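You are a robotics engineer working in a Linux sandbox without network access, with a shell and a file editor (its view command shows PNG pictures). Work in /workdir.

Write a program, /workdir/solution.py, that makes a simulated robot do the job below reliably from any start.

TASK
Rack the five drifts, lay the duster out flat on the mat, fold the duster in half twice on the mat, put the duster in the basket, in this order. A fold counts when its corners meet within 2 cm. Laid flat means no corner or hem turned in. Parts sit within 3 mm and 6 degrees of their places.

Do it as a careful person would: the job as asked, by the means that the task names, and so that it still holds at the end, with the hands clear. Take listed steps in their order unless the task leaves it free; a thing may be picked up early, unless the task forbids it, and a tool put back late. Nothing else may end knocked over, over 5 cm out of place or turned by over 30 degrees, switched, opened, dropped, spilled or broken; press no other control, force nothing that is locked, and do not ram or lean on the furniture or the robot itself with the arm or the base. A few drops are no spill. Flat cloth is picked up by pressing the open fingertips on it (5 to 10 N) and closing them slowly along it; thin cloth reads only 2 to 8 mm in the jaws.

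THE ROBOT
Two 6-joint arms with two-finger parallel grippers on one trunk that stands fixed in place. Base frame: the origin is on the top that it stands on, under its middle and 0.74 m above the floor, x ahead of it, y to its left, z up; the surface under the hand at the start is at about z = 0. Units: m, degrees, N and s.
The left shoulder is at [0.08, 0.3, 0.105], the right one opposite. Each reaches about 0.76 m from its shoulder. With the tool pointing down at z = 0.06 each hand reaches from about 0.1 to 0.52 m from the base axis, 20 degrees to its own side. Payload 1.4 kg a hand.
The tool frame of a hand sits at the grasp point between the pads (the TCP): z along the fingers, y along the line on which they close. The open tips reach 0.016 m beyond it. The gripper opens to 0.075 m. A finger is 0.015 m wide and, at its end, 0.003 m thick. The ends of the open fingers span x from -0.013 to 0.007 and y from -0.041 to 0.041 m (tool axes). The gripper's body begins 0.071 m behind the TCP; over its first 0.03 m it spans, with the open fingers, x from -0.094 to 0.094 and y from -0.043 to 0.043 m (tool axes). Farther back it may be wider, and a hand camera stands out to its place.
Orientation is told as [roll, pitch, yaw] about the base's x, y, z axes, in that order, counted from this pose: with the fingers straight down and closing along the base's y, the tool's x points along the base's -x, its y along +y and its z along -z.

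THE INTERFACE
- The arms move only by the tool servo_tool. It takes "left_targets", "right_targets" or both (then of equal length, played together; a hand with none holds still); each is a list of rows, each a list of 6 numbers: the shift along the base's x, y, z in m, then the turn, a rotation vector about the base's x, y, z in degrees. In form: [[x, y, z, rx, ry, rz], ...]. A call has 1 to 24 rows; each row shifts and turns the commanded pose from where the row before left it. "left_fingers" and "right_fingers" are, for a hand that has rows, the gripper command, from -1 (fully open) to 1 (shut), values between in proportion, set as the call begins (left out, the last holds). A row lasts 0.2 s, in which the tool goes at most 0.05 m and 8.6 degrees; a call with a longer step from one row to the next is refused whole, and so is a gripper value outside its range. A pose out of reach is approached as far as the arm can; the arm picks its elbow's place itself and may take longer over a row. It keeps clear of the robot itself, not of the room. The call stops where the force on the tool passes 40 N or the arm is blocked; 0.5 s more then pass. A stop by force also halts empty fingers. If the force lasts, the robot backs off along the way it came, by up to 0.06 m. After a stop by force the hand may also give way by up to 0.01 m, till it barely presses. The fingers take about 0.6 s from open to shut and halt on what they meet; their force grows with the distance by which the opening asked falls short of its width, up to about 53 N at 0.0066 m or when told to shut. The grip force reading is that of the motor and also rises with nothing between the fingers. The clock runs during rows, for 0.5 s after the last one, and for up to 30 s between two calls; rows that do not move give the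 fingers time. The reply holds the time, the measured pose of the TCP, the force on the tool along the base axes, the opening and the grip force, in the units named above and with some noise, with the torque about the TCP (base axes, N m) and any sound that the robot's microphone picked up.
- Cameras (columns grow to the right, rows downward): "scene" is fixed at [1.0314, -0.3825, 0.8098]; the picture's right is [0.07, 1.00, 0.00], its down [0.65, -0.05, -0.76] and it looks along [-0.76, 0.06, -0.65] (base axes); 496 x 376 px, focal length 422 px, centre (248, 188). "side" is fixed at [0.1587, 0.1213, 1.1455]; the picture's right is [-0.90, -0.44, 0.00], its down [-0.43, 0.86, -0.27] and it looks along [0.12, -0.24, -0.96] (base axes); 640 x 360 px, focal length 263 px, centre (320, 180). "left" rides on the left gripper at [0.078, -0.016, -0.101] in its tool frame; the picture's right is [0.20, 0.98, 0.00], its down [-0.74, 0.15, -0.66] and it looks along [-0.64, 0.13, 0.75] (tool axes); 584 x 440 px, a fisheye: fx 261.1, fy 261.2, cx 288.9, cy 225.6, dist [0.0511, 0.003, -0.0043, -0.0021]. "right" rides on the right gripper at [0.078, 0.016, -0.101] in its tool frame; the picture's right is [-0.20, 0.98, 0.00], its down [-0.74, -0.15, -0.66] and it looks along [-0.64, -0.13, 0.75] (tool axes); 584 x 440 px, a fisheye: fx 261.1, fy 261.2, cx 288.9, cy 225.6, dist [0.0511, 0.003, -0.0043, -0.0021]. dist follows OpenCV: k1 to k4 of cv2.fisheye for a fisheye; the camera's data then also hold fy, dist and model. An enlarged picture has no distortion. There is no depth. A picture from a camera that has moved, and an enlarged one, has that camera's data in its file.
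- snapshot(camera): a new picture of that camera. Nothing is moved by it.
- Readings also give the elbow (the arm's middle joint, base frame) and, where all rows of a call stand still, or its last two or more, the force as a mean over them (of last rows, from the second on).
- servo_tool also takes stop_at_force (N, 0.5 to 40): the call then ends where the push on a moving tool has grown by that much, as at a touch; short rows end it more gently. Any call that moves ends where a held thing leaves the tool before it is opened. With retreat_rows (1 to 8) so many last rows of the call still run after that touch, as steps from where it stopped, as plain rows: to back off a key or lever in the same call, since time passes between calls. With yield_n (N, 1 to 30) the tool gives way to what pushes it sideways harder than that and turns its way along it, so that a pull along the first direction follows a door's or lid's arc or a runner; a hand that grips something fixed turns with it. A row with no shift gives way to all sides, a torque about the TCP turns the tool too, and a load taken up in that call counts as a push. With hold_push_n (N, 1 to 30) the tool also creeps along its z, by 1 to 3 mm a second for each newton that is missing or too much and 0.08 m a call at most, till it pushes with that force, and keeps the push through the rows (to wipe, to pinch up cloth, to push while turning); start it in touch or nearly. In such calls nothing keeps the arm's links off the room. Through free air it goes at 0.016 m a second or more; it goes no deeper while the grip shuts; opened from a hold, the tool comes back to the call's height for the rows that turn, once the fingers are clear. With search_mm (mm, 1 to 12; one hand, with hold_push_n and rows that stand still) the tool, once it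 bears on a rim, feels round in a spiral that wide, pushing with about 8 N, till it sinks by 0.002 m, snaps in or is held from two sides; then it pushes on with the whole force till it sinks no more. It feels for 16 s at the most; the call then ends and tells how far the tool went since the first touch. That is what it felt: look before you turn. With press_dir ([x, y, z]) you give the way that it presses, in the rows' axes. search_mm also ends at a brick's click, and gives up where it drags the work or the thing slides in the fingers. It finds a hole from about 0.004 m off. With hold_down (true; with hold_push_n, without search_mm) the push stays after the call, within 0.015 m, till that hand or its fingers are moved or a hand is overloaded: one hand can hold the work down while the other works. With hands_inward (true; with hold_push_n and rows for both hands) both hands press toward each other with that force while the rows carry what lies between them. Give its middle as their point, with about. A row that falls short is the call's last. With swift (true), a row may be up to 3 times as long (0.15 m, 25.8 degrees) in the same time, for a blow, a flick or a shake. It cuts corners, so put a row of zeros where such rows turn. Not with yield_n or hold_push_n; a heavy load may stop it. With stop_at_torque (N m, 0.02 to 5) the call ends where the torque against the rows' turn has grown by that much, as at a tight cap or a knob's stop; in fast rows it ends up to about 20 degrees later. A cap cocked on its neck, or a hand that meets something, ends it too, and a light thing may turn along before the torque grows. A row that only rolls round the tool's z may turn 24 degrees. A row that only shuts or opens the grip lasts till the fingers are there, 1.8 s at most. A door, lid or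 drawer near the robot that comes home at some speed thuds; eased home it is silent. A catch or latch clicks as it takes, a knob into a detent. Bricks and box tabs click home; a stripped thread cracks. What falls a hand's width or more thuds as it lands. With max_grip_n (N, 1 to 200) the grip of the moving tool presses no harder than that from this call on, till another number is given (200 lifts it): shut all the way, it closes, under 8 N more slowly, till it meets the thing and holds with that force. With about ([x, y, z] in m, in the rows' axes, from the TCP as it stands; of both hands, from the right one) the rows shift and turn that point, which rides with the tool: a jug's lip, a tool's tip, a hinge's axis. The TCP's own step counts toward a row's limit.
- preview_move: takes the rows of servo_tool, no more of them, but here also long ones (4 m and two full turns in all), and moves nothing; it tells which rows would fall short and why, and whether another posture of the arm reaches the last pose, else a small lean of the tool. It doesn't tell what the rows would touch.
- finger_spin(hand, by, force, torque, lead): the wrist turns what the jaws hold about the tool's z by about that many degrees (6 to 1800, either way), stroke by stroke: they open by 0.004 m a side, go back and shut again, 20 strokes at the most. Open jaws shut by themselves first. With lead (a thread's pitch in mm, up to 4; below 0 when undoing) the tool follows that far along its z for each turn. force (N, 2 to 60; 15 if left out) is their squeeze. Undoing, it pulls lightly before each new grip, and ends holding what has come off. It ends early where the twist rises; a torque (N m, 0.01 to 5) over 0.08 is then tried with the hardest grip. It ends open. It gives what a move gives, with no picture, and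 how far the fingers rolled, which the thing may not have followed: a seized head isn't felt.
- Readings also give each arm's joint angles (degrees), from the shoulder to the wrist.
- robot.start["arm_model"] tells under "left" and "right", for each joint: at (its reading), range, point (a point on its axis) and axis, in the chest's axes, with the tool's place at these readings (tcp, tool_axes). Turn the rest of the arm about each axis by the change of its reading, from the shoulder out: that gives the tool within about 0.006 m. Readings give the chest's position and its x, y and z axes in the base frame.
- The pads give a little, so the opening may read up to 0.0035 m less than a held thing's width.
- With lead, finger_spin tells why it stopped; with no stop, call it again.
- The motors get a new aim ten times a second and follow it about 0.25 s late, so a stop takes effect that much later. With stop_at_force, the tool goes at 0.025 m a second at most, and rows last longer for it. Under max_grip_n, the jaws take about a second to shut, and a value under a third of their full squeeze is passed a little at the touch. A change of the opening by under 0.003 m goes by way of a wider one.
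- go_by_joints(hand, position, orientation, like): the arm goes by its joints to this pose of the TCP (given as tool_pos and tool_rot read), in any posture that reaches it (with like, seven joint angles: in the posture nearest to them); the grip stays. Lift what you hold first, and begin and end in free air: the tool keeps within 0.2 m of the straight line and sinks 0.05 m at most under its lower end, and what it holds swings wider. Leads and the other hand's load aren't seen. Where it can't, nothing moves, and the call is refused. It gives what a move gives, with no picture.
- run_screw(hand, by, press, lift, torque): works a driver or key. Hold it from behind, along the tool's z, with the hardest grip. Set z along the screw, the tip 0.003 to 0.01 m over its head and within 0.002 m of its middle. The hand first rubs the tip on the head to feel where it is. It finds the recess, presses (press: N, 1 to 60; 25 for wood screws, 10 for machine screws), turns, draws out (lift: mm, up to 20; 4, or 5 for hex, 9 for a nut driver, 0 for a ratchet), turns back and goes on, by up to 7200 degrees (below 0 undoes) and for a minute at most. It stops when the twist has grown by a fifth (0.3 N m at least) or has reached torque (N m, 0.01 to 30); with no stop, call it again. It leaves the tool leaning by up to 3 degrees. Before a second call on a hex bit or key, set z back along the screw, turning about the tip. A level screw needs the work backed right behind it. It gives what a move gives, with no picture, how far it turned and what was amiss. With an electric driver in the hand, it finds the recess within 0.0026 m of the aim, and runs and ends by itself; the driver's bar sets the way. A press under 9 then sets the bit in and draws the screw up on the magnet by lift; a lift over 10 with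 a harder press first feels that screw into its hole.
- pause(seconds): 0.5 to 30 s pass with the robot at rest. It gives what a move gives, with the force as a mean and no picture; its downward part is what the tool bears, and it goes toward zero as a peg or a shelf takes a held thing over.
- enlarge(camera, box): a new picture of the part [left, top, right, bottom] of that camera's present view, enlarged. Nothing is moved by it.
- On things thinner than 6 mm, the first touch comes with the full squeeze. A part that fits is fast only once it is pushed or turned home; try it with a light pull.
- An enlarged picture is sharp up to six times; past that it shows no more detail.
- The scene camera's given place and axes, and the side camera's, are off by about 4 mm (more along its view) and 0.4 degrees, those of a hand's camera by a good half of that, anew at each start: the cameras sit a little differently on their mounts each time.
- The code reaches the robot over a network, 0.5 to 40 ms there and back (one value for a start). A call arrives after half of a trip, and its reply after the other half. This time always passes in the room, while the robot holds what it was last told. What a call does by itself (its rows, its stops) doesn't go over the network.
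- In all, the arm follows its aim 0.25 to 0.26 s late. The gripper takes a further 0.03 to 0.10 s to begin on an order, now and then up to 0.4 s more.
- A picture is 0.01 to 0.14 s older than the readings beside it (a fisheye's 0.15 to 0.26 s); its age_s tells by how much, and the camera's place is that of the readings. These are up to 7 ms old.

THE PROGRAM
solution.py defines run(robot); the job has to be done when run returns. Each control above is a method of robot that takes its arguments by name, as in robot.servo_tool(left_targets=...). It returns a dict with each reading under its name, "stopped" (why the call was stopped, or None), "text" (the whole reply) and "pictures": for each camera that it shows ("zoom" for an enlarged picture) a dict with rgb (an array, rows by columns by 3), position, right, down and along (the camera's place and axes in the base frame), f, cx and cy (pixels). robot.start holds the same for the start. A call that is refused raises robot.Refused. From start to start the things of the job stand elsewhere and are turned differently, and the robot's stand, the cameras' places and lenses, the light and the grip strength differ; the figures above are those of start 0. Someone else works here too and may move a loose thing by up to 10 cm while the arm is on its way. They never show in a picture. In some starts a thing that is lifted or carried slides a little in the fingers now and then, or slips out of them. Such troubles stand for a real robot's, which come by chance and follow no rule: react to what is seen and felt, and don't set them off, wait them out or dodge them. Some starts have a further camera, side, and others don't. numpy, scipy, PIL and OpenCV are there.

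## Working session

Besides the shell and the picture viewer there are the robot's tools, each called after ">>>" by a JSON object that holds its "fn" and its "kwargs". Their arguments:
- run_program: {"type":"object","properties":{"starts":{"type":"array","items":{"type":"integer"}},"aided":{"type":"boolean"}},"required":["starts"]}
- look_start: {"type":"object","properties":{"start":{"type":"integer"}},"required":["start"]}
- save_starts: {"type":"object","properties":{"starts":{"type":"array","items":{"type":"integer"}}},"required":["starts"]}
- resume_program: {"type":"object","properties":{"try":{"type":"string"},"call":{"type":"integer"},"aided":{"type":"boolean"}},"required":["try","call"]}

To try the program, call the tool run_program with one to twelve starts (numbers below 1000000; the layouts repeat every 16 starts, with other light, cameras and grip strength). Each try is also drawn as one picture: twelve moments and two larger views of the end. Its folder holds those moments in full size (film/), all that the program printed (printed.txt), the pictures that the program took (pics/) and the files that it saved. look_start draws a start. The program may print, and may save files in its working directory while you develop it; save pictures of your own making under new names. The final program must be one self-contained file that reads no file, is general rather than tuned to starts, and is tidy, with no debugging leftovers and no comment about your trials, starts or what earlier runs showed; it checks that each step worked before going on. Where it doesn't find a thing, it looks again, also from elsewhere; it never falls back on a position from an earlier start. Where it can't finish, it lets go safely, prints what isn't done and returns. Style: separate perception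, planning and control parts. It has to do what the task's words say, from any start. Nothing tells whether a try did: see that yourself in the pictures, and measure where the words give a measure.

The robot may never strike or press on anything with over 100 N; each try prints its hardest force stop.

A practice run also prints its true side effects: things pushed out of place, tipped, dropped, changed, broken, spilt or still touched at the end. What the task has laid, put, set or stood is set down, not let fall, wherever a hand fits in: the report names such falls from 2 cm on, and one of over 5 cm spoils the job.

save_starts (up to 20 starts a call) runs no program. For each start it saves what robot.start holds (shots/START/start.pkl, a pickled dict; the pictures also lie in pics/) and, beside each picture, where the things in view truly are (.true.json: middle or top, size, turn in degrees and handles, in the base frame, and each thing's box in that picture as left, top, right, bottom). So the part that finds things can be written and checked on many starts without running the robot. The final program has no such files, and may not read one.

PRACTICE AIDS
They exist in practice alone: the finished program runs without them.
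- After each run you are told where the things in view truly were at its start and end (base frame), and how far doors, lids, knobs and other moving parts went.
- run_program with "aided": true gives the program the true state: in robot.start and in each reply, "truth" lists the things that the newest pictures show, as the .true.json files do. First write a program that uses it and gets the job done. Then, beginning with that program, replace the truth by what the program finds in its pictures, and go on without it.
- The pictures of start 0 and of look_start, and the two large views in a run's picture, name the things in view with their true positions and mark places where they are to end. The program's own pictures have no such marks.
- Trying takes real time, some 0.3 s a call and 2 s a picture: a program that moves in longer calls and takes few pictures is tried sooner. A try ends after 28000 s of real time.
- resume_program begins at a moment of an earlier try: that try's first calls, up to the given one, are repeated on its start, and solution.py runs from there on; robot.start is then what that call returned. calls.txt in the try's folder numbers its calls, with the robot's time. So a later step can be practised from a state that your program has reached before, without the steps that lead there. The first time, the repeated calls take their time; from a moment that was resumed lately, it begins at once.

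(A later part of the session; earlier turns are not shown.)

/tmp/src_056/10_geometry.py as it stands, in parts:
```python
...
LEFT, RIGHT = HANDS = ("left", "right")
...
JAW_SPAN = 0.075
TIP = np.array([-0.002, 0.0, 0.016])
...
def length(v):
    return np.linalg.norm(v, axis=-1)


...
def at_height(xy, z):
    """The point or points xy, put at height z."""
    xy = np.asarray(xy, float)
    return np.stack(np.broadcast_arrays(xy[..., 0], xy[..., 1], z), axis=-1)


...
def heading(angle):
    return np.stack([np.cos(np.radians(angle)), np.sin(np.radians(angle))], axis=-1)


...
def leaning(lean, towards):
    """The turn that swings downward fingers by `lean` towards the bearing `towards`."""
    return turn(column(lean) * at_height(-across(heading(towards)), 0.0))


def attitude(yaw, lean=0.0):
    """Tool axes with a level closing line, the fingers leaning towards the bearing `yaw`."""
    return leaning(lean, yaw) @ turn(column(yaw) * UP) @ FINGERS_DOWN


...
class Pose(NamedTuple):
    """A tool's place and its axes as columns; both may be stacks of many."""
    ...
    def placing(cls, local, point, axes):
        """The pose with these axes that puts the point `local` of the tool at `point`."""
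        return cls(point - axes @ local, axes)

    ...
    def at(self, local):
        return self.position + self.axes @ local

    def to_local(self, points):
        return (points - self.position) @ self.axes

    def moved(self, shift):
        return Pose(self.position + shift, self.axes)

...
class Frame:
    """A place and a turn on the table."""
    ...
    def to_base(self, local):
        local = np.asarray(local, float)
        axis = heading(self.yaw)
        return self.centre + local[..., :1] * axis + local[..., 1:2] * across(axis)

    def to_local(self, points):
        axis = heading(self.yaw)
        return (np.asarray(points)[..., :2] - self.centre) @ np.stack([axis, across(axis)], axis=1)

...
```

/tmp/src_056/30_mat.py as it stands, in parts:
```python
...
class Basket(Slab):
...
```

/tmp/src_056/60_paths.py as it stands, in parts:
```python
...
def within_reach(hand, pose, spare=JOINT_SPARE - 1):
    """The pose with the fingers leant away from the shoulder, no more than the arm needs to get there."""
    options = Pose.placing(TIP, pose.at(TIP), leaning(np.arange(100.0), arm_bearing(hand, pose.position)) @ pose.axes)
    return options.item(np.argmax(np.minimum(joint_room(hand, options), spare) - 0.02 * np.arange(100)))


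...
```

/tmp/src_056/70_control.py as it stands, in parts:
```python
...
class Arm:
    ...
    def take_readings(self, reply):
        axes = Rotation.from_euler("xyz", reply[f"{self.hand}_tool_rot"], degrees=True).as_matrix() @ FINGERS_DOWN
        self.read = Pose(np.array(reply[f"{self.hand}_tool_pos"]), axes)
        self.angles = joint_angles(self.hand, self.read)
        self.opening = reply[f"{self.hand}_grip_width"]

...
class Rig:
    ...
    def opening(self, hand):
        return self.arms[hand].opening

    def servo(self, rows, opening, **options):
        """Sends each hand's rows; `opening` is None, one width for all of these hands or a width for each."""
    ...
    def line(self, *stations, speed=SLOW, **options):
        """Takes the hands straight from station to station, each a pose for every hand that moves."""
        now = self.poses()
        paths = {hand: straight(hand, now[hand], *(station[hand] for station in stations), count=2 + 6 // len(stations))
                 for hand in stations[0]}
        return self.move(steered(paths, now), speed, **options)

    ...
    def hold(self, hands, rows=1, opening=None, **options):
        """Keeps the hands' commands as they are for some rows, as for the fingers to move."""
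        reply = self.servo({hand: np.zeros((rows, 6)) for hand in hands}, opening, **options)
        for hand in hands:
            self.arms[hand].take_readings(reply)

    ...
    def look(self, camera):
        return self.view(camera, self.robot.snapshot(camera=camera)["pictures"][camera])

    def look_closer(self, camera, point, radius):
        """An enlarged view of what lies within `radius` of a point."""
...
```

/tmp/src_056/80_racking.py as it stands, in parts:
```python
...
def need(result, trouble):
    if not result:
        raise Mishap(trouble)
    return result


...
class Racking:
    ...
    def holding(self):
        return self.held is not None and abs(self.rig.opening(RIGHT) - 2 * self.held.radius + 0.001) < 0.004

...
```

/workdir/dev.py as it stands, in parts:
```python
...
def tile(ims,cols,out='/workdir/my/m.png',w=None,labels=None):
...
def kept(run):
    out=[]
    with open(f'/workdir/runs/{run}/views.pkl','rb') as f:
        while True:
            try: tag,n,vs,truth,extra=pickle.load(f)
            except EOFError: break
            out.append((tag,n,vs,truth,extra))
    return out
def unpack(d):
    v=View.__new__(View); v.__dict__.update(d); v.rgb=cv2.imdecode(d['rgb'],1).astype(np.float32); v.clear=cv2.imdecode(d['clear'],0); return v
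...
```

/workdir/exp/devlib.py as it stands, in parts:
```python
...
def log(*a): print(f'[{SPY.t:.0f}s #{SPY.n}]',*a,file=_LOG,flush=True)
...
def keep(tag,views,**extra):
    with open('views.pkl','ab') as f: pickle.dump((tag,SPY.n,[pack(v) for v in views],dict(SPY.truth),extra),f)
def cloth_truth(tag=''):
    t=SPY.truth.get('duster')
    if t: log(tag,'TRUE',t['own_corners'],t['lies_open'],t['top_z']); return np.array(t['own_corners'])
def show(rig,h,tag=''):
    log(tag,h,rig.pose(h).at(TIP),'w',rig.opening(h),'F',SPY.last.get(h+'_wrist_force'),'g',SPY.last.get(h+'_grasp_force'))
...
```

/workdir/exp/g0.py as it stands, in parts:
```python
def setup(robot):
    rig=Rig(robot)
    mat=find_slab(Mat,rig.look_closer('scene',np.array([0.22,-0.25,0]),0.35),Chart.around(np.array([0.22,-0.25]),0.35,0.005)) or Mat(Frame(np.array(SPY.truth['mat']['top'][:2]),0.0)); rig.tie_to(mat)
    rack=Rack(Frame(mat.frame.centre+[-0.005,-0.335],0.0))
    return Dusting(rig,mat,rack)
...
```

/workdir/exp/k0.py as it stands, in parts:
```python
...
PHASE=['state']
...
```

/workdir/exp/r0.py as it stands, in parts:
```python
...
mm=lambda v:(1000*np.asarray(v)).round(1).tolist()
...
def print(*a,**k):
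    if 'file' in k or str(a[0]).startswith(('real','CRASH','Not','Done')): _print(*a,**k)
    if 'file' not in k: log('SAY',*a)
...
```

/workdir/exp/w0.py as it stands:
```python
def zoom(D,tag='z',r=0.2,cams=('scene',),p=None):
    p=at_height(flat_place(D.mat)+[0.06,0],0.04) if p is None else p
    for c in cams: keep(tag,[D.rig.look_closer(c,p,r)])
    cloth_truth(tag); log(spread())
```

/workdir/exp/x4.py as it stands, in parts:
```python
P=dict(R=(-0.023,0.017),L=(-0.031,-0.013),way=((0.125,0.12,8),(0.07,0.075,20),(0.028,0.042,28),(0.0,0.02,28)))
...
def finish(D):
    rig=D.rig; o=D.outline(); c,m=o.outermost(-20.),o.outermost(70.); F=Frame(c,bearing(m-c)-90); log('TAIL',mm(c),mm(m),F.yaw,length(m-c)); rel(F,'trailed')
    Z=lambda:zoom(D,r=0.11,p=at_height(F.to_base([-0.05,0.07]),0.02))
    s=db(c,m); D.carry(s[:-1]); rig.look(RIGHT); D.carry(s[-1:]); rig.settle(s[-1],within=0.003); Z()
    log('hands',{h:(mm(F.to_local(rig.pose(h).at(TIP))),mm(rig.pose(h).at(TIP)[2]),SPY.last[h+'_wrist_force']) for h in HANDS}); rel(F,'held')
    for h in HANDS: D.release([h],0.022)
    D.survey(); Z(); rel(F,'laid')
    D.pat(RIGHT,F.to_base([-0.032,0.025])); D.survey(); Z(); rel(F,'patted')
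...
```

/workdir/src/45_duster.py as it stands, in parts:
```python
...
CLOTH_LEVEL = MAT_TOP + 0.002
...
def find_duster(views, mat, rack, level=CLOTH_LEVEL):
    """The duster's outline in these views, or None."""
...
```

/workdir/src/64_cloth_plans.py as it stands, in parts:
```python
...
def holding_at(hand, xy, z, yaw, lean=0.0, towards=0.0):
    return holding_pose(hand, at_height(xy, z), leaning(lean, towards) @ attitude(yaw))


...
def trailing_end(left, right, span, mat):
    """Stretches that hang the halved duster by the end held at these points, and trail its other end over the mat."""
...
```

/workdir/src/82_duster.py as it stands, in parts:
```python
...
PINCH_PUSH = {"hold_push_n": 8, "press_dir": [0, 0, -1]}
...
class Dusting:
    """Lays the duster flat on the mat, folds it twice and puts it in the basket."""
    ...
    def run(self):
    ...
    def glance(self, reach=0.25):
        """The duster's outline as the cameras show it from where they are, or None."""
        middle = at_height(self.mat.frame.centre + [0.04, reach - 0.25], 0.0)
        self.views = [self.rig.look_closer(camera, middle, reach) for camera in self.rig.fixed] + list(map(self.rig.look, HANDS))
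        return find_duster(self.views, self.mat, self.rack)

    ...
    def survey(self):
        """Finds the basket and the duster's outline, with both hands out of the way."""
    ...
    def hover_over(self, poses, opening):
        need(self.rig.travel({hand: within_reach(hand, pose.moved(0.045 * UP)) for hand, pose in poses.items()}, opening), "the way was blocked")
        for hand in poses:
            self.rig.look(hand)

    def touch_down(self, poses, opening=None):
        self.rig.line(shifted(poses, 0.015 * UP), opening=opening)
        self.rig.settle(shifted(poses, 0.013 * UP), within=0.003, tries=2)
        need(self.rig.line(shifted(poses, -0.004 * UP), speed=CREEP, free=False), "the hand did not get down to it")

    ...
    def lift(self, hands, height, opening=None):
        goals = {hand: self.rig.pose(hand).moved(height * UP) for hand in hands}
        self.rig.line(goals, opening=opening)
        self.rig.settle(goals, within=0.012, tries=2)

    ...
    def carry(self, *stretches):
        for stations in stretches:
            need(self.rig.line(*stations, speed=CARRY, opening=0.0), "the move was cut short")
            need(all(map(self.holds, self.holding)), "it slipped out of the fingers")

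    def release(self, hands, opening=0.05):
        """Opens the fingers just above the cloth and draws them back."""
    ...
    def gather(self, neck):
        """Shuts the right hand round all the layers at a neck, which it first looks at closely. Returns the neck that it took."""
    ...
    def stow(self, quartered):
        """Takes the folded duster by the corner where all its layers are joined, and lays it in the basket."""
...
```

```bash
cd /workdir && cat > exp/p1.py <<'E'
VAR=dict()
def gather_v(self, neck):
    rig=self.rig; V=VAR if PHASE[0]=='fold_again' else {}
    lean=V.get('lean',0)
    def pose(neck): return within_reach(RIGHT, Pose.placing(TIP, at_height(neck.to_base([-V.get('deep',0),V.get('side',0)]), CLOTH_LEVEL+0.00015*abs(lean)), leaning(V.get('roll',0),neck.yaw+90)@attitude(neck.yaw+V.get('yaw',0),lean)))
    self.hover_over({RIGHT: pose(neck)}, JAW_SPAN)
    view = rig.look_closer(RIGHT, at_height(neck.centre, CLOTH_LEVEL), 0.08)
    neck=need(find_duster([view], self.mat, self.rack, CLOTH_LEVEL+0.004), "it is not where it was").neck(neck.yaw,V.get('width',0.05))
    self.touch_down({RIGHT: pose(neck)})
    def where(tag):
        keep('tip',[rig.look_closer('scene',rig.pose(RIGHT).at(TIP),0.06)]); c=cloth_truth(); t=rig.pose(RIGHT).at(TIP)
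        log(tag,'hand',mm(neck.to_local(t)),mm(t[2]),'w',rig.opening(RIGHT),SPY.last['right_wrist_force'],[(1000*at_height(Frame(t[:2],neck.yaw).to_local(p),p[2]-t[2])).round().astype(int).tolist() for p in c if length(p[:2]-neck.centre)<0.08])
    def slide(d,rows,opening=None,**k):
        r=np.zeros((rows,6)); r[:,:2]=-d/rows*heading(neck.yaw+V.get('way',0)); rig.arms[RIGHT].take_readings(rig.servo({RIGHT:r},opening,**k))
    push=dict(PINCH_PUSH,hold_push_n=V.get('push',8))
    rig.hold([RIGHT], rows=4, **push); where('pressed')
    if V.get('pre'): slide(V['pre'],3); where('pre')
    for w in V.get('steps',[0.0]):
        slide(V.get('go',0),V.get('rows',5),w,**({} if V.get('plain') else push)); where('shut')
    self.holding.add(RIGHT); self.lift([RIGHT],0.025,opening=0.0); where('lifted')
    return neck
Dusting.gather=gather_v
def main(robot):
    log(VAR)
    D=setup(robot); D.holding={LEFT}; o=D.glance(); PHASE[0]='fold_again'; D.gather(o.neck(45.0))
E
cat > var <<'E'
#!/bin/bash
# ./var file "k=v,..."  : sets VAR in exp/file and builds
cd /workdir; sed -i "s/^VAR=dict(.*/VAR=dict($2)/" exp/$1.py; ./mk r0 g0 k0 w0 $3 $1
E
chmod +x var; ./var p1 "steps=[0.045,0.022,0.0]"
```

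```text
(no output)
```

>>> {"fn": "resume_program", "kwargs": {"try": "050_start102", "call": 441, "aided": true}}

```text
start 102: the program ran to its end; ended at 606 s after 25 calls; force stops 0; side effects: duster is still touched; picture: runs/072_start102/film.png
truly, at the start (base frame, m): red bearing drift middle [0.347, -0.655, 0.025], turned -113.0 degrees; purple bearing drift middle [0.392, -0.455, 0.025], turned -76.0 degrees; blue bearing drift middle [0.327, -0.498, 0.025], turned 173.0 degrees; green bearing drift middle [0.408, -0.546, 0.025], turned 87.0 degrees; orange bearing drift middle [0.295, -0.696, 0.025], turned -63.0 degrees; duster middle [0.183, -0.155, 0.027], its own corners [[0.144, -0.205, 0.004], [0.087, -0.149, 0.005], [0.217, -0.168, 0.067], [0.267, -0.205, 0.004]], 19% lying open; mat top [0.22, -0.2, 0.003], turned 90.0 degrees; cloth basket top [0.261, 0.221, 0.004], turned 83.0 degrees; basket middle [0.261, 0.221, 0.02], turned 83.0 degrees; clipboard middle [-0.105, -0.62, 0.009], turned 176.0 degrees
truly, at the end (base frame, m): red bearing drift middle [0.227, -0.583, 0.033], turned -121.0 degrees; purple bearing drift middle [0.227, -0.535, 0.033], turned -101.0 degrees; blue bearing drift middle [0.227, -0.487, 0.033], turned 164.0 degrees; green bearing drift middle [0.175, -0.563, 0.033], turned 62.0 degrees; orange bearing drift middle [0.175, -0.507, 0.033], turned -43.0 degrees; duster middle [0.345, -0.258, 0.012], its own corners [[0.411, -0.111, 0.052], [0.412, -0.113, 0.019], [0.42, -0.416, 0.004], [0.43, -0.394, 0.005]], 46% lying open; mat top [0.22, -0.2, 0.003], turned 90.0 degrees; cloth basket top [0.261, 0.221, 0.004], turned 83.0 degrees; basket middle [0.261, 0.221, 0.02], turned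 83.0 degrees
real 59 cpu 2
```

```bash
cd /workdir && ./var p1 "steps=[0.045,0.022,0.0],pre=0.018,go=0.01"
```

```text
(no output)
```

>>> {"fn": "resume_program", "kwargs": {"try": "050_start102", "call": 441, "aided": true}}

```text
start 102: the program ran to its end; ended at 604 s after 29 calls; force stops 0; side effects: duster is still touched; picture: runs/073_start102/film.png
truly, at the start (base frame, m): red bearing drift middle [0.347, -0.655, 0.025], turned -113.0 degrees; purple bearing drift middle [0.392, -0.455, 0.025], turned -76.0 degrees; blue bearing drift middle [0.327, -0.498, 0.025], turned 173.0 degrees; green bearing drift middle [0.408, -0.546, 0.025], turned 87.0 degrees; orange bearing drift middle [0.295, -0.696, 0.025], turned -63.0 degrees; duster middle [0.183, -0.155, 0.027], its own corners [[0.144, -0.205, 0.004], [0.087, -0.149, 0.005], [0.217, -0.168, 0.067], [0.267, -0.205, 0.004]], 19% lying open; mat top [0.22, -0.2, 0.003], turned 90.0 degrees; cloth basket top [0.261, 0.221, 0.004], turned 83.0 degrees; basket middle [0.261, 0.221, 0.02], turned 83.0 degrees; clipboard middle [-0.105, -0.62, 0.009], turned 176.0 degrees
truly, at the end (base frame, m): red bearing drift middle [0.227, -0.583, 0.033], turned -121.0 degrees; purple bearing drift middle [0.227, -0.535, 0.033], turned -101.0 degrees; blue bearing drift middle [0.227, -0.487, 0.033], turned 164.0 degrees; green bearing drift middle [0.175, -0.563, 0.033], turned 62.0 degrees; orange bearing drift middle [0.175, -0.507, 0.033], turned -43.0 degrees; duster middle [0.342, -0.262, 0.011], its own corners [[0.399, -0.117, 0.033], [0.392, -0.123, 0.027], [0.419, -0.417, 0.004], [0.42, -0.412, 0.01]], 47% lying open; mat top [0.22, -0.2, 0.003], turned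 90.0 degrees; cloth basket top [0.261, 0.221, 0.004], turned 83.0 degrees; basket middle [0.261, 0.221, 0.02], turned 83.0 degrees
real 53 cpu 2
```

```bash
cd /workdir && ./shown 2 6 300
```

```text
072_start102
[579s #2] {'steps': [0.045, 0.022, 0.0]}
[592s #16] pressed hand [-5.4, 1.0] 1.9 w 0.075 [-0.1, 0.0, 8.8] [[25, 2, 4], [23, 0, 2]]
[594s #17]   STOPPED: stopped in row 2 (right hand): the held thing left the tool; the commanded pose is now the measured one
[594s #18] shut hand [-6.2, -0.1] 3.6 w 0.044 [-0.4, 0.5, 5.1] [[21, 4, 24], [21, 1, 1]]
[596s #20] shut hand [-7.9, -0.5] 2.8 w 0.0205 [3.2, 2.4, 8.9] [[19, 11, 25], [22, 3, 1]]
[603s #22] shut hand [-8.9, -2.3] 2.7 w 0.0037 [2.8, 2.0, 8.9] [[19, 2, 26], [20, 10, 1]]
[606s #25] lifted hand [-12.4, -0.2] 28.5 w 0.0035 [-0.9, 0.1, -1.6] [[20, 3, 24], [19, 1, -9]]
073_start102
[579s #2] {'steps': [0.045, 0.022, 0.0], 'pre': 0.018, 'go': 0.01}
[594s #18] pressed hand [1.5, 0.5] 2.3 w 0.0748 [2.2, 0.7, 8.3] [[22, 4, 6], [21, 1, 2]]
[596s #20] pre hand [0.5, -0.7] 3.5 w 0.0748 [4.9, 3.0, 11.7] [[23, 5, 5], [22, 2, 1]]
[597s #21]   STOPPED: stopped in row 5 (right hand): the held thing left the tool; the commanded pose is now the measured one
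[597s #22] shut hand [0.1, 4.2] 4.0 w 0.0449 [-1.3, -1.4, 1.3] [[18, 3, 14], [14, 2, 7]]
[599s #24] shut hand [0.1, 4.4] 3.8 w 0.0202 [3.0, 2.3, 7.4] [[12, 2, 8], [4, 6, 0]]
[601s #26] shut hand [-1.1, 5.6] 4.2 w 0.0031 [2.9, 3.6, 7.8] [[12, 3, 6], [2, 3, 0]]
[604s #29] lifted hand [-11.4, 7.1] 28.7 w 0.0031 [3.9, 1.6, -0.5] [[10, 1, 4], [1, 2, -2]]
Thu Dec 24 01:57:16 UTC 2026
```

View /workdir/my/m.png

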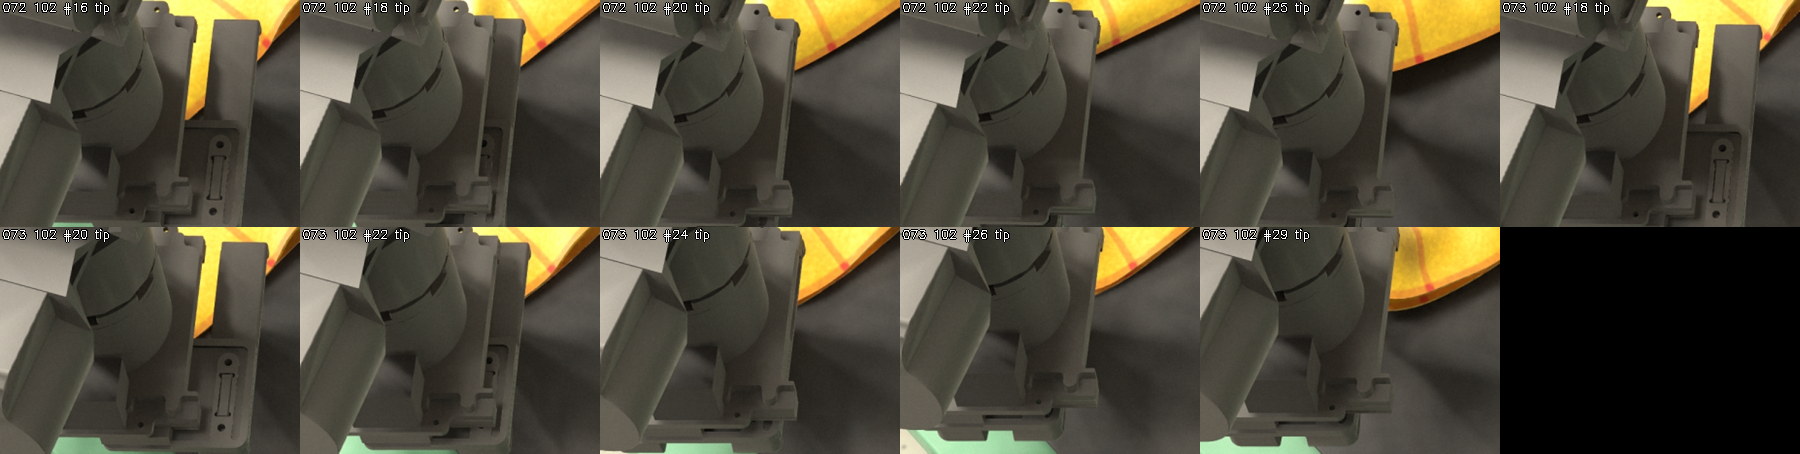

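```bash
cd /workdir && cat > exp/p2.py <<'E'
VAR=dict()
def main(robot):
    log(VAR); P.update(VAR)
    D=setup(robot); D.holding=set(HANDS); PHASE[0]='fold_again'; rig=D.rig
    for h in HANDS: rig.look(h)
    left, right = (rig.pose(hand).at(TIP)[:2] for hand in HANDS)
    D.carry(*trailing_end(left, right, length(left-right), D.mat)); zoom(D); finish(D)
    if VAR.get('stow'): D.stow(D.survey())
E
./var p2 "R=(-0.025,0.017),L=(-0.027,-0.013),way=((0.125,0.12,8),(0.07,0.075,22),(0.028,0.045,32),(0.0,0.026,32)),stow=1" x4
```

```text
(no output)
```

>>> {"fn": "resume_program", "kwargs": {"try": "072_start102", "call": 466, "aided": true}}

```text
start 102: the program ran to its end; ended at 706 s after 80 calls; force stops 0; side effects: none; picture: runs/074_start102/film.png
truly, at the start (base frame, m): red bearing drift middle [0.347, -0.655, 0.025], turned -113.0 degrees; purple bearing drift middle [0.392, -0.455, 0.025], turned -76.0 degrees; blue bearing drift middle [0.327, -0.498, 0.025], turned 173.0 degrees; green bearing drift middle [0.408, -0.546, 0.025], turned 87.0 degrees; orange bearing drift middle [0.295, -0.696, 0.025], turned -63.0 degrees; duster middle [0.183, -0.155, 0.027], its own corners [[0.144, -0.205, 0.004], [0.087, -0.149, 0.005], [0.217, -0.168, 0.067], [0.267, -0.205, 0.004]], 19% lying open; mat top [0.22, -0.2, 0.003], turned 90.0 degrees; cloth basket top [0.261, 0.221, 0.004], turned 83.0 degrees; basket middle [0.261, 0.221, 0.02], turned 83.0 degrees; clipboard middle [-0.105, -0.62, 0.009], turned 176.0 degrees
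truly, at the end (base frame, m): red bearing drift middle [0.227, -0.583, 0.033], turned -121.0 degrees; purple bearing drift middle [0.227, -0.535, 0.033], turned -101.0 degrees; blue bearing drift middle [0.227, -0.487, 0.033], turned 164.0 degrees; green bearing drift middle [0.175, -0.563, 0.033], turned 62.0 degrees; orange bearing drift middle [0.175, -0.507, 0.033], turned -43.0 degrees; duster middle [0.262, 0.21, 0.014], its own corners [[0.173, 0.12, 0.03], [0.181, 0.121, 0.005], [0.226, 0.134, 0.011], [0.194, 0.164, 0.005]], 26% lying open; mat top [0.22, -0.2, 0.003], turned 90.0 degrees; cloth basket top [0.261, 0.221, 0.004], turned 83.0 degrees; basket middle [0.261, 0.221, 0.02], turned 83.0 degrees
real 151 cpu 8
```

```bash
cd /workdir && ./shown 1 4 400
```

```text
074_start102
[606s #2] {'R': (-0.025, 0.017), 'L': (-0.027, -0.013), 'way': ((0.125, 0.12, 8), (0.07, 0.075, 22), (0.028, 0.045, 32), (0.0, 0.026, 32)), 'stow': 1}
[615s #8] 01:33 23:40 open 0.32
[615s #12] TAIL [431.5, -266.0] [350.5, -150.5] 35.041929401538994 0.1410717902346178
[615s #12] trailed [[-183, 36, 165], [-183, 34, 132], [2, 1, 9], [-37, -6, 4]] M [0.5, 146.2]
[625s #19] 01:34 02:42 03:53 12:9 13:48 23:48 open 0.23
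[625s #19] hands {'left': ([-28.3, 125.9], 32.6, [0.2, 1.6, -0.6]), 'right': ([-24.0, 17.5], 27.1, [-3.7, 1.6, 0.9])}
[625s #19] held [[-11, 1, 50], [5, 8, 21], [10, 4, 14], [-37, -6, 4]] M [0.5, 146.2]
[637s #31] 01:43 02:34 03:41 12:13 13:54 23:47 open 0.24
[637s #31] laid [[-12, -11, 37], [12, 15, 13], [9, 3, 13], [-37, -6, 4]] M [0.5, 146.2]
[660s #49] 01:46 02:37 03:15 12:17 13:53 23:47 open 0.24
[660s #49] patted [[-24, -14, 4], [12, 15, 5], [8, 2, 15], [-37, -6, 4]] M [0.5, 146.2]
[662s #56] PHASE stow 01:46 02:37 03:15 12:17 13:53 23:47 open 0.24
[683s #69]   shut {'right': (0.0029, 55.1)}
[683s #69] GATHER [268.4, -203.5] [249.6, -212.6]
[683s #69]  right [ 0.252 -0.21   0.033] w 0.0029 F [0.8, -0.5, 1.0] g 55.1
[706s #80] PHASE done 01:26 02:58 03:55 12:47 13:45 23:44 open 0.26
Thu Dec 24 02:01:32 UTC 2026
```

View /workdir/my/m.png

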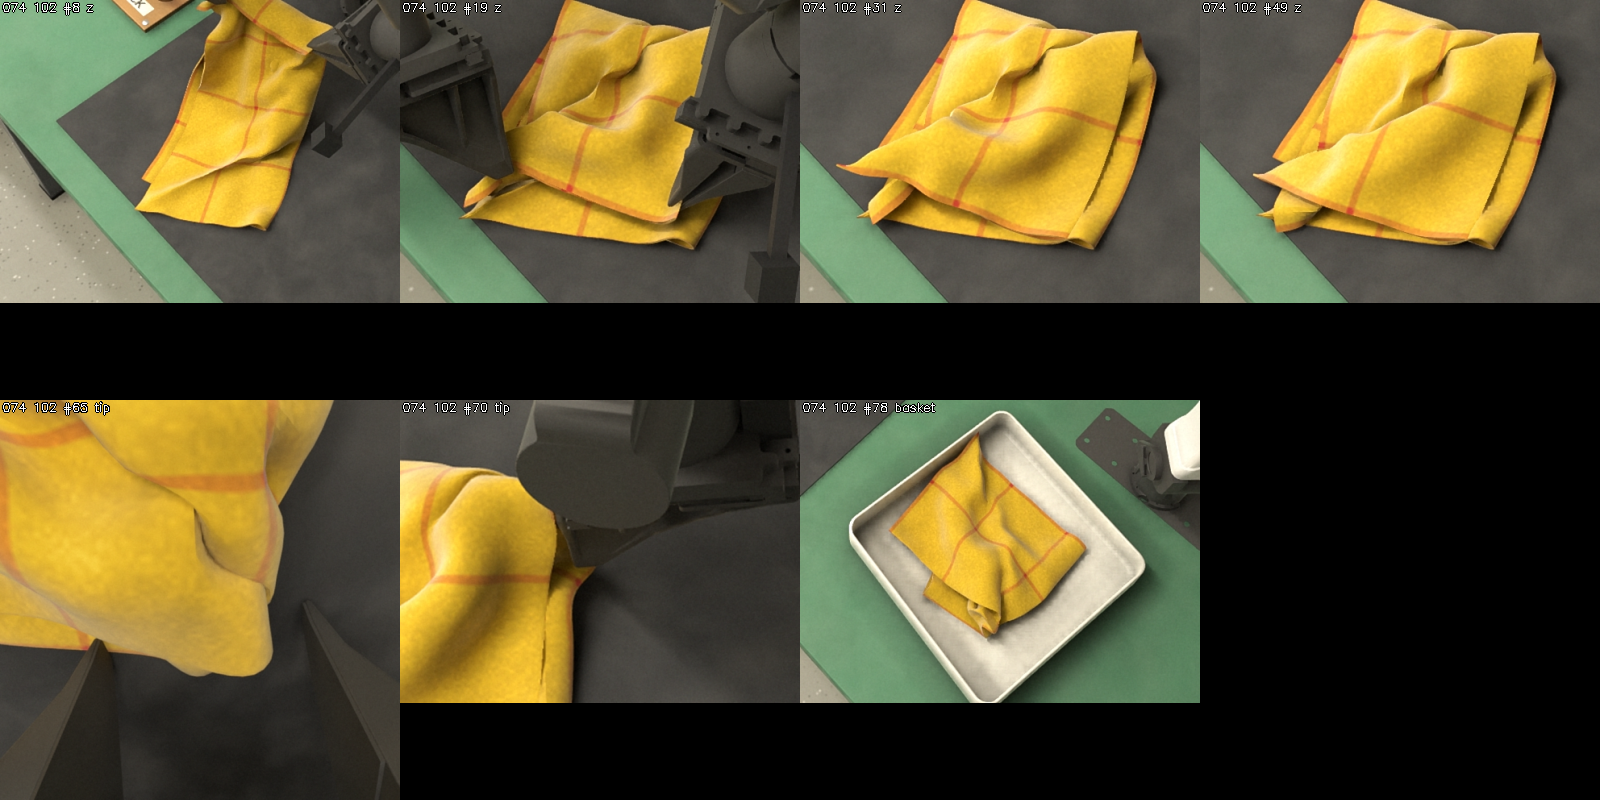

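```bash
cd /workdir && ls exp; for r in 059 060 065; do grep -e TRUE runs/${r}_start102/log.txt | tail -2 | cut -c1-200; done; python3 - <<'F'
from dev import *
R=[(unpack(vs[0]).rgb,f'{run[:3]} #{n} {tag}') for run in ('059_start102','065_start102','067_start102') for tag,n,vs,tr,ex in kept(run) if tag in ('z','peek')]
print(len(R)); R=R[:20]
tile([r[0] for r in R],5,w=360,labels=[r[1] for r in R])
F
```

```text
c1.py
c2.py
d1.py
devlib.py
e1.py
e10.py
e11.py
e12.py
e2.py
e3.py
e4.py
e5.py
e6.py
e7.py
e8.py
e9.py
f1.py
f2.py
g0.py
g1.py
gg.py
h0.py
h1.py
h2.py
h3.py
h4.py
h5.py
h6.py
k0.py
k1.py
lib0.py
m0.py
m1.py
n1.py
n2.py
n3.py
n4.py
p1.py
p2.py
r0.py
r1.py
v0.py
v1.py
w0.py
w1.py
w2.py
w3.py
w4.py
w5.py
x1.py
x2.py
x3.py
x4.py
[599s #51] STATE TRUE [[0.403, -0.102, 0.009], [0.404, -0.105, 0.004], [0.398, -0.187, 0.007], [0.391, -0.198, 0.011]] 0.23 0.038
[599s #56] z TRUE [[0.403, -0.102, 0.009], [0.404, -0.105, 0.004], [0.398, -0.187, 0.007], [0.391, -0.198, 0.011]] 0.23 0.038
[604s #24] STATE TRUE [[0.405, -0.107, 0.009], [0.405, -0.109, 0.004], [0.342, -0.242, 0.012], [0.338, -0.244, 0.008]] 0.23 0.043
[604s #29] z TRUE [[0.405, -0.107, 0.009], [0.405, -0.109, 0.004], [0.342, -0.242, 0.012], [0.338, -0.244, 0.008]] 0.23 0.043
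[625s #25] STATE TRUE [[0.454, -0.315, 0.011], [0.447, -0.293, 0.026], [0.418, -0.27, 0.004], [0.418, -0.268, 0.006]] 0.31 0.026
[625s #28] z TRUE [[0.454, -0.315, 0.011], [0.447, -0.293, 0.026], [0.418, -0.27, 0.004], [0.418, -0.268, 0.006]] 0.31 0.026
28
```

View /workdir/my/m.png

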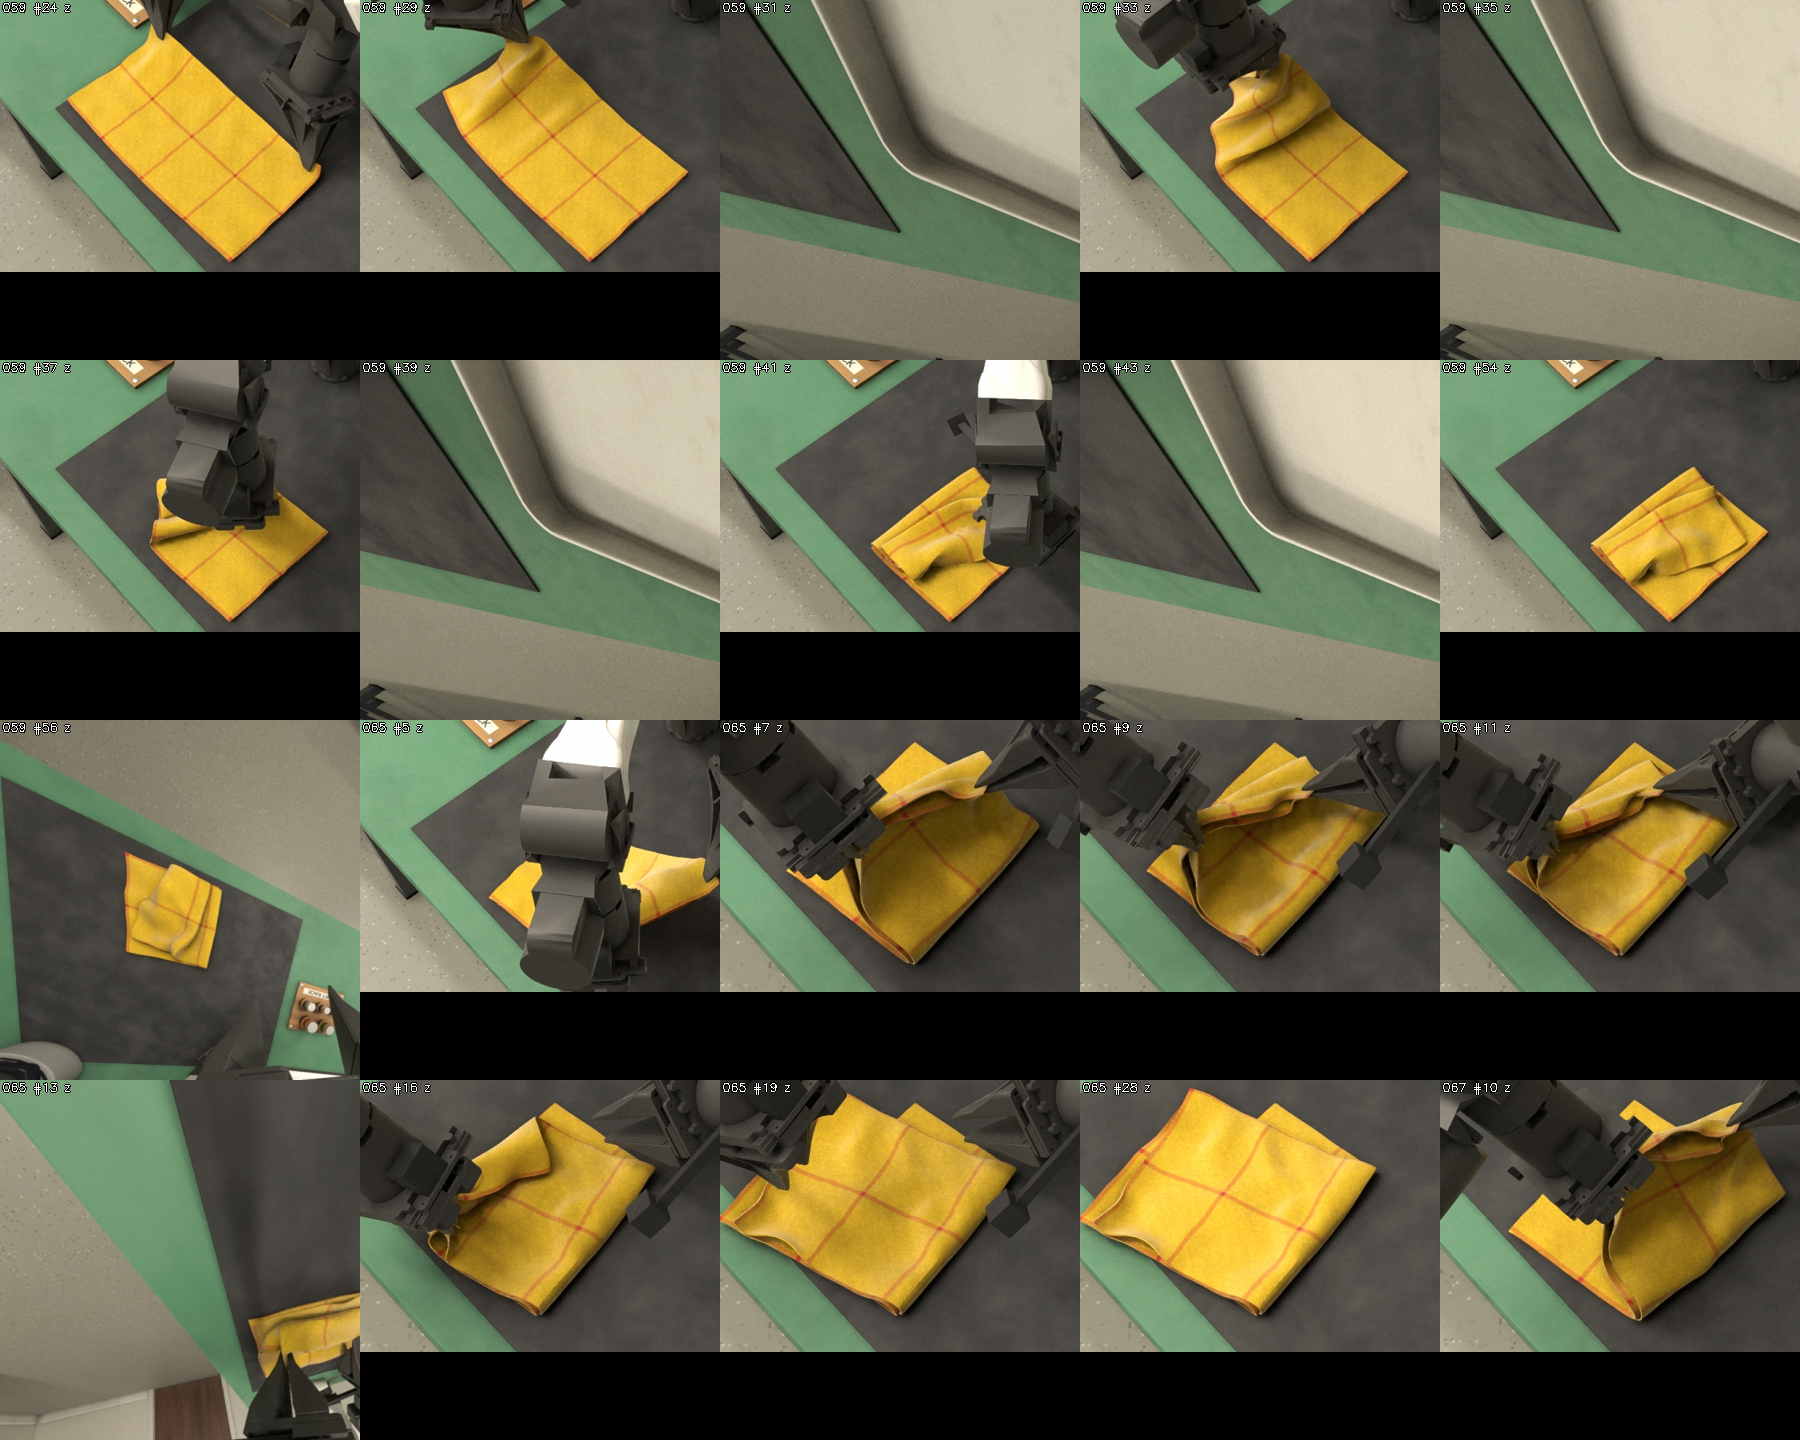

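```bash
cd /workdir; grep -l -i -e "180" -e book exp/w*.py; cat exp/w3.py exp/w4.py; head -c 1500 runs/060_start102/log.txt
```

```text
exp/w2.py
def main(robot):
    D=setup(robot); rig=D.rig; D.holding={RIGHT}
    rig.travel({LEFT:lookout(LEFT,D.mat).moved(np.array([0.05,0.1,0]))})
    l,r=np.array([0.264,-0.137]),rig.pose(RIGHT).at(TIP)[:2]; mid=(l+r)/2
    def st(x,y,z,a): return {RIGHT:holding_at(RIGHT,mid+[x,y],z,-88+a)}
    for aa in ARC:
        D.carry([st(*a) for a in aa]); zoom(D,r=0.16,p=at_height(mid+[0.06,0.03],0.03)); show(rig,RIGHT)
    zoom(D,cams=(RIGHT,),r=0.1,p=rig.pose(RIGHT).at(TIP))
    D.release([RIGHT],0.02); D.survey(); zoom(D,cams=('scene',RIGHT),r=0.12,p=at_height(mid+[0.06,0.08],0.01))
def nudge(D,o,d,w0=0.07):
    rig=D.rig
    corner=o.tip_towards(-45).point
    P={RIGHT:Pose.placing(TIP,at_height(corner+[-0.028,0.006],CLOTH_LEVEL),attitude(0))}
    D.hover_over(P,JAW_SPAN); D.touch_down(P,w0); rig.hold([RIGHT],rows=5,**PINCH_PUSH); zoom(D,cams=(RIGHT,),r=0.07,p=rig.pose(RIGHT).at(TIP))
    rig.hold([RIGHT],rows=3,opening=w0-d,**PINCH_PUSH); zoom(D,cams=(RIGHT,),r=0.07,p=rig.pose(RIGHT).at(TIP)); show(rig,RIGHT)
    D.lift([RIGHT],0.05); rig.withdraw({RIGHT:lookout(RIGHT,D.mat)}); o=D.outline(); open_corners(o); return o
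def main(robot):
    D=setup(robot); D.holding={LEFT}; o=D.glance(); D.basket=find_basket(D.views+list(map(D.rig.look,D.rig.fixed)),D.mat)
    o=nudge(D,o,0.026)
    try: D.fold_again(o)
    except Mishap as e: print('Not',e)
@before(Dusting,'release')
def _(s,hands,*a):
    if PHASE[0]=='fold_again' and LEFT in hands: peek(s); show(s.rig,RIGHT); show(s.rig,LEFT)
[583s #6] z TRUE [[0.405, -0.107, 0.009], [0.405, -0.109, 0.004], [0.311, -0.401, 0.004], [0.316, -0.4, 0.01]] 0.39 0.121
[583s #6] 01:5 23:8 open 0.39
[583s #6]  right [ 0.25  -0.341  0.111] w 0.0022 F [-0.2, -1.2, -1.3] g 54.8
[585s #8] z TRUE [[0.405, -0.107, 0.008], [0.405, -0.109, 0.004], [0.263, -0.348, 0.018], [0.272, -0.343, 0.02]] 0.27 0.163
[585s #8] 01:4 23:10 open 0.27
[585s #8]  right [ 0.267 -0.287  0.151] w 0.0022 F [-1.9, 0.1, -2.6] g 54.9
[588s #10] z TRUE [[0.405, -0.107, 0.009], [0.405, -0.109, 0.004], [0.324, -0.274, 0.006], [0.322, -0.267, 0.008]] 0.25 0.144
[588s #10] 01:5 23:8 open 0.25
[588s #10]  right [ 0.278 -0.215  0.13 ] w 0.0022 F [-2.3, -2.2, -2.2] g 55.1
[591s #12] z TRUE [[0.405, -0.107, 0.009], [0.405, -0.109, 0.004], [0.339, -0.254, 0.009], [0.331, -0.256, 0.008]] 0.23 0.098
[591s #12] 01:5 23:8 open 0.23
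[591s #12]  right [ 0.279 -0.167  0.083] w 0.0022 F [0.2, -0.4, 0.7] g 55.2
[592s #14] z TRUE [[0.405, -0.107, 0.009], [0.405, -0.109, 0.004], [0.342, -0.234, 0.015], [0.335, -0.241, 0.01]] 0.22 0.036
[592s #14] 01:5 23:11 open 0.22
[592s #14]  right [ 0.261 -0.133  0.02 ] w 0.0022 F [0.4, 0.2, 2.6] g 55.0
[592s #16] z TRUE [[0.405, -0.107, 0.009], [0.405, -0.109, 0.004], [0.342, -0.234, 0.015], [0.335, -0.241, 0.01]] 0.22 0.036
[592s #16] 01:5 23:11 open 0.22
[604s #24] STATE TRUE [[0.405, -0.107, 0.009], [0.405, -0.109, 0.004], [0.342, -0.242, 0.012], [0.338, -0.244, 0.008]] 0.23 0.043
[604s #24]   area 0.24 [169.5, 180.0] 01:5 23:6 open 
```

```bash
cd /workdir && cat > exp/q1.py <<'E'
VAR=dict()
def main(robot):
    log(VAR)
    D=setup(robot); rig=D.rig; D.holding=set(HANDS); D.basket=Basket(Frame(np.array([0.261,0.221]),83.0))
    for h in HANDS: rig.look(h)
    l,r=(rig.pose(h).at(TIP)[:2] for h in HANDS); mid=(l+r)/2
    def st(x,y,z,a): return {RIGHT:holding_at(RIGHT,mid+[x,y],z,-88+a)}
    def Z(): zoom(D,r=0.16,p=at_height(mid+[0.06,0.06],0.05))
    D.carry([{LEFT:holding_at(LEFT,l,0.02,-90,45,-45)}])
    for a in VAR['up']: D.carry([st(*a)]); Z(); show(rig,RIGHT)
    D.release([LEFT]); rig.line({LEFT:rig.pose(LEFT).moved(np.array([-0.05,0.15,0.06]))}); Z()
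    for a in VAR['down']: D.carry([st(*a)]); Z(); show(rig,RIGHT)
    D.release([RIGHT],0.02); D.survey(); Z()
E
./var q1 "up=[(0.03,-0.10,0.07,15),(0.08,-0.03,0.15,70),(0.12,0.06,0.17,115),(0.135,0.14,0.17,140)],down=[(0.10,0.14,0.135,155),(0.04,0.135,0.08,170),(0.0,0.127,0.02,180)]"; sed -i 's/ -e TRUE -e " area "/ -e "STATE TRUE" -e " area " $X/' shown
```

```text
(no output)
```

>>> {"fn": "resume_program", "kwargs": {"try": "059_start102", "call": 425, "aided": true}}

```text
start 102: the program ran to its end; ended at 604 s after 35 calls; force stops 0; side effects: none; picture: runs/075_start102/film.png
truly, at the start (base frame, m): red bearing drift middle [0.347, -0.655, 0.025], turned -113.0 degrees; purple bearing drift middle [0.392, -0.455, 0.025], turned -76.0 degrees; blue bearing drift middle [0.327, -0.498, 0.025], turned 173.0 degrees; green bearing drift middle [0.408, -0.546, 0.025], turned 87.0 degrees; orange bearing drift middle [0.295, -0.696, 0.025], turned -63.0 degrees; duster middle [0.183, -0.155, 0.027], its own corners [[0.144, -0.205, 0.004], [0.087, -0.149, 0.005], [0.217, -0.168, 0.067], [0.267, -0.205, 0.004]], 19% lying open; mat top [0.22, -0.2, 0.003], turned 90.0 degrees; cloth basket top [0.261, 0.221, 0.004], turned 83.0 degrees; basket middle [0.261, 0.221, 0.02], turned 83.0 degrees; clipboard middle [-0.105, -0.62, 0.009], turned 176.0 degrees
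truly, at the end (base frame, m): red bearing drift middle [0.227, -0.583, 0.033], turned -121.0 degrees; purple bearing drift middle [0.227, -0.535, 0.033], turned -101.0 degrees; blue bearing drift middle [0.227, -0.487, 0.033], turned 163.0 degrees; green bearing drift middle [0.175, -0.563, 0.033], turned 62.0 degrees; orange bearing drift middle [0.175, -0.507, 0.033], turned -43.0 degrees; duster middle [0.327, -0.175, 0.008], its own corners [[0.404, -0.102, 0.01], [0.404, -0.105, 0.004], [0.379, -0.084, 0.016], [0.355, -0.08, 0.004]], 26% lying open; mat top [0.22, -0.2, 0.003], turned 90.0 degrees; cloth basket top [0.261, 0.221, 0.004], turned 83.0 degrees; basket middle [0.261, 0.221, 0.02], turned 83.0 degrees
real 57 cpu 3
```

```bash
cd /workdir && ./shown 1 5 380
```

```text
075_start102
[569s #2] {'up': [(0.03, -0.1, 0.07, 15), (0.08, -0.03, 0.15, 70), (0.12, 0.06, 0.17, 115), (0.135, 0.14, 0.17, 140)], 'down': [(0.1, 0.14, 0.135, 155), (0.04, 0.135, 0.0
[574s #8] z TRUE [[0.404, -0.102, 0.009], [0.404, -0.105, 0.004], [0.397, -0.422, 0.004], [0.4, -0.418, 0.011]] 0.47 0.06
[574s #8] 01:6 23:9 open 0.47
[574s #8]  right [ 0.279 -0.372  0.044] w 0.0022 F [-2.5, 0.9, -0.6] g 55.0
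[576s #10] z TRUE [[0.404, -0.102, 0.009], [0.404, -0.105, 0.004], [0.367, -0.398, 0.042], [0.398, -0.37, 0.044]] 0.34 0.163
[576s #10] 01:6 23:42 open 0.34
[576s #10]  right [ 0.341 -0.304  0.145] w 0.0022 F [-3.8, -0.7, -1.8] g 54.9
[579s #12] z TRUE [[0.404, -0.102, 0.009], [0.404, -0.105, 0.004], [0.462, -0.234, 0.056], [0.441, -0.214, 0.044]] 0.22 0.192
[579s #12] 01:6 23:31 open 0.22
[579s #12]  right [ 0.383 -0.211  0.172] w 0.0022 F [-3.7, -1.5, -3.1] g 54.3
[581s #14] z TRUE [[0.404, -0.102, 0.009], [0.404, -0.105, 0.004], [0.478, -0.107, 0.059], [0.46, -0.115, 0.046]] 0.2 0.192
[581s #14] 01:6 02:89 03:68 12:92 13:71 23:24 open 0.2
[581s #14]  right [ 0.397 -0.129  0.172] w 0.0022 F [-2.8, -1.6, -2.5] g 54.7
[587s #18] z TRUE [[0.404, -0.102, 0.009], [0.404, -0.105, 0.004], [0.473, -0.099, 0.057], [0.456, -0.105, 0.045]] 0.21 0.192
[587s #18] 01:6 02:84 03:63 12:87 13:66 23:22 open 0.21
[588s #20] z TRUE [[0.404, -0.102, 0.009], [0.404, -0.105, 0.004], [0.392, -0.082, 0.015], [0.372, -0.083, 0.014]] 0.22 0.155
[588s #20] 01:6 02:24 03:38 12:28 13:40 23:20 open 0.22
[588s #20]  right [ 0.362 -0.129  0.137] w 0.0022 F [-0.4, -0.6, 0.6] g 55.4
[590s #22] z TRUE [[0.404, -0.102, 0.01], [0.404, -0.105, 0.004], [0.38, -0.083, 0.012], [0.356, -0.08, 0.004]] 0.25 0.094
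[590s #22] 01:7 02:31 03:53 12:34 13:54 23:25 open 0.25
[590s #22]  right [ 0.303 -0.134  0.077] w 0.0022 F [2.5, 1.3, 0.6] g 55.2
[592s #24] z TRUE [[0.404, -0.102, 0.009], [0.404, -0.105, 0.004], [0.378, -0.084, 0.015], [0.353, -0.08, 0.004]] 0.25 0.038
[592s #24] 01:6 02:32 03:56 12:35 13:57 23:28 open 0.25
[592s #24]  right [ 0.262 -0.144  0.021] w 0.0022 F [2.1, 1.8, 0.8] g 55.1
[603s #35] z TRUE [[0.404, -0.102, 0.01], [0.404, -0.105, 0.004], [0.379, -0.084, 0.016], [0.355, -0.08, 0.004]] 0.26 0.033
[603s #35] 01:7 02:31 03:54 12:35 13:55 23:27 open 0.26
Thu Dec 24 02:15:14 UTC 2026
```

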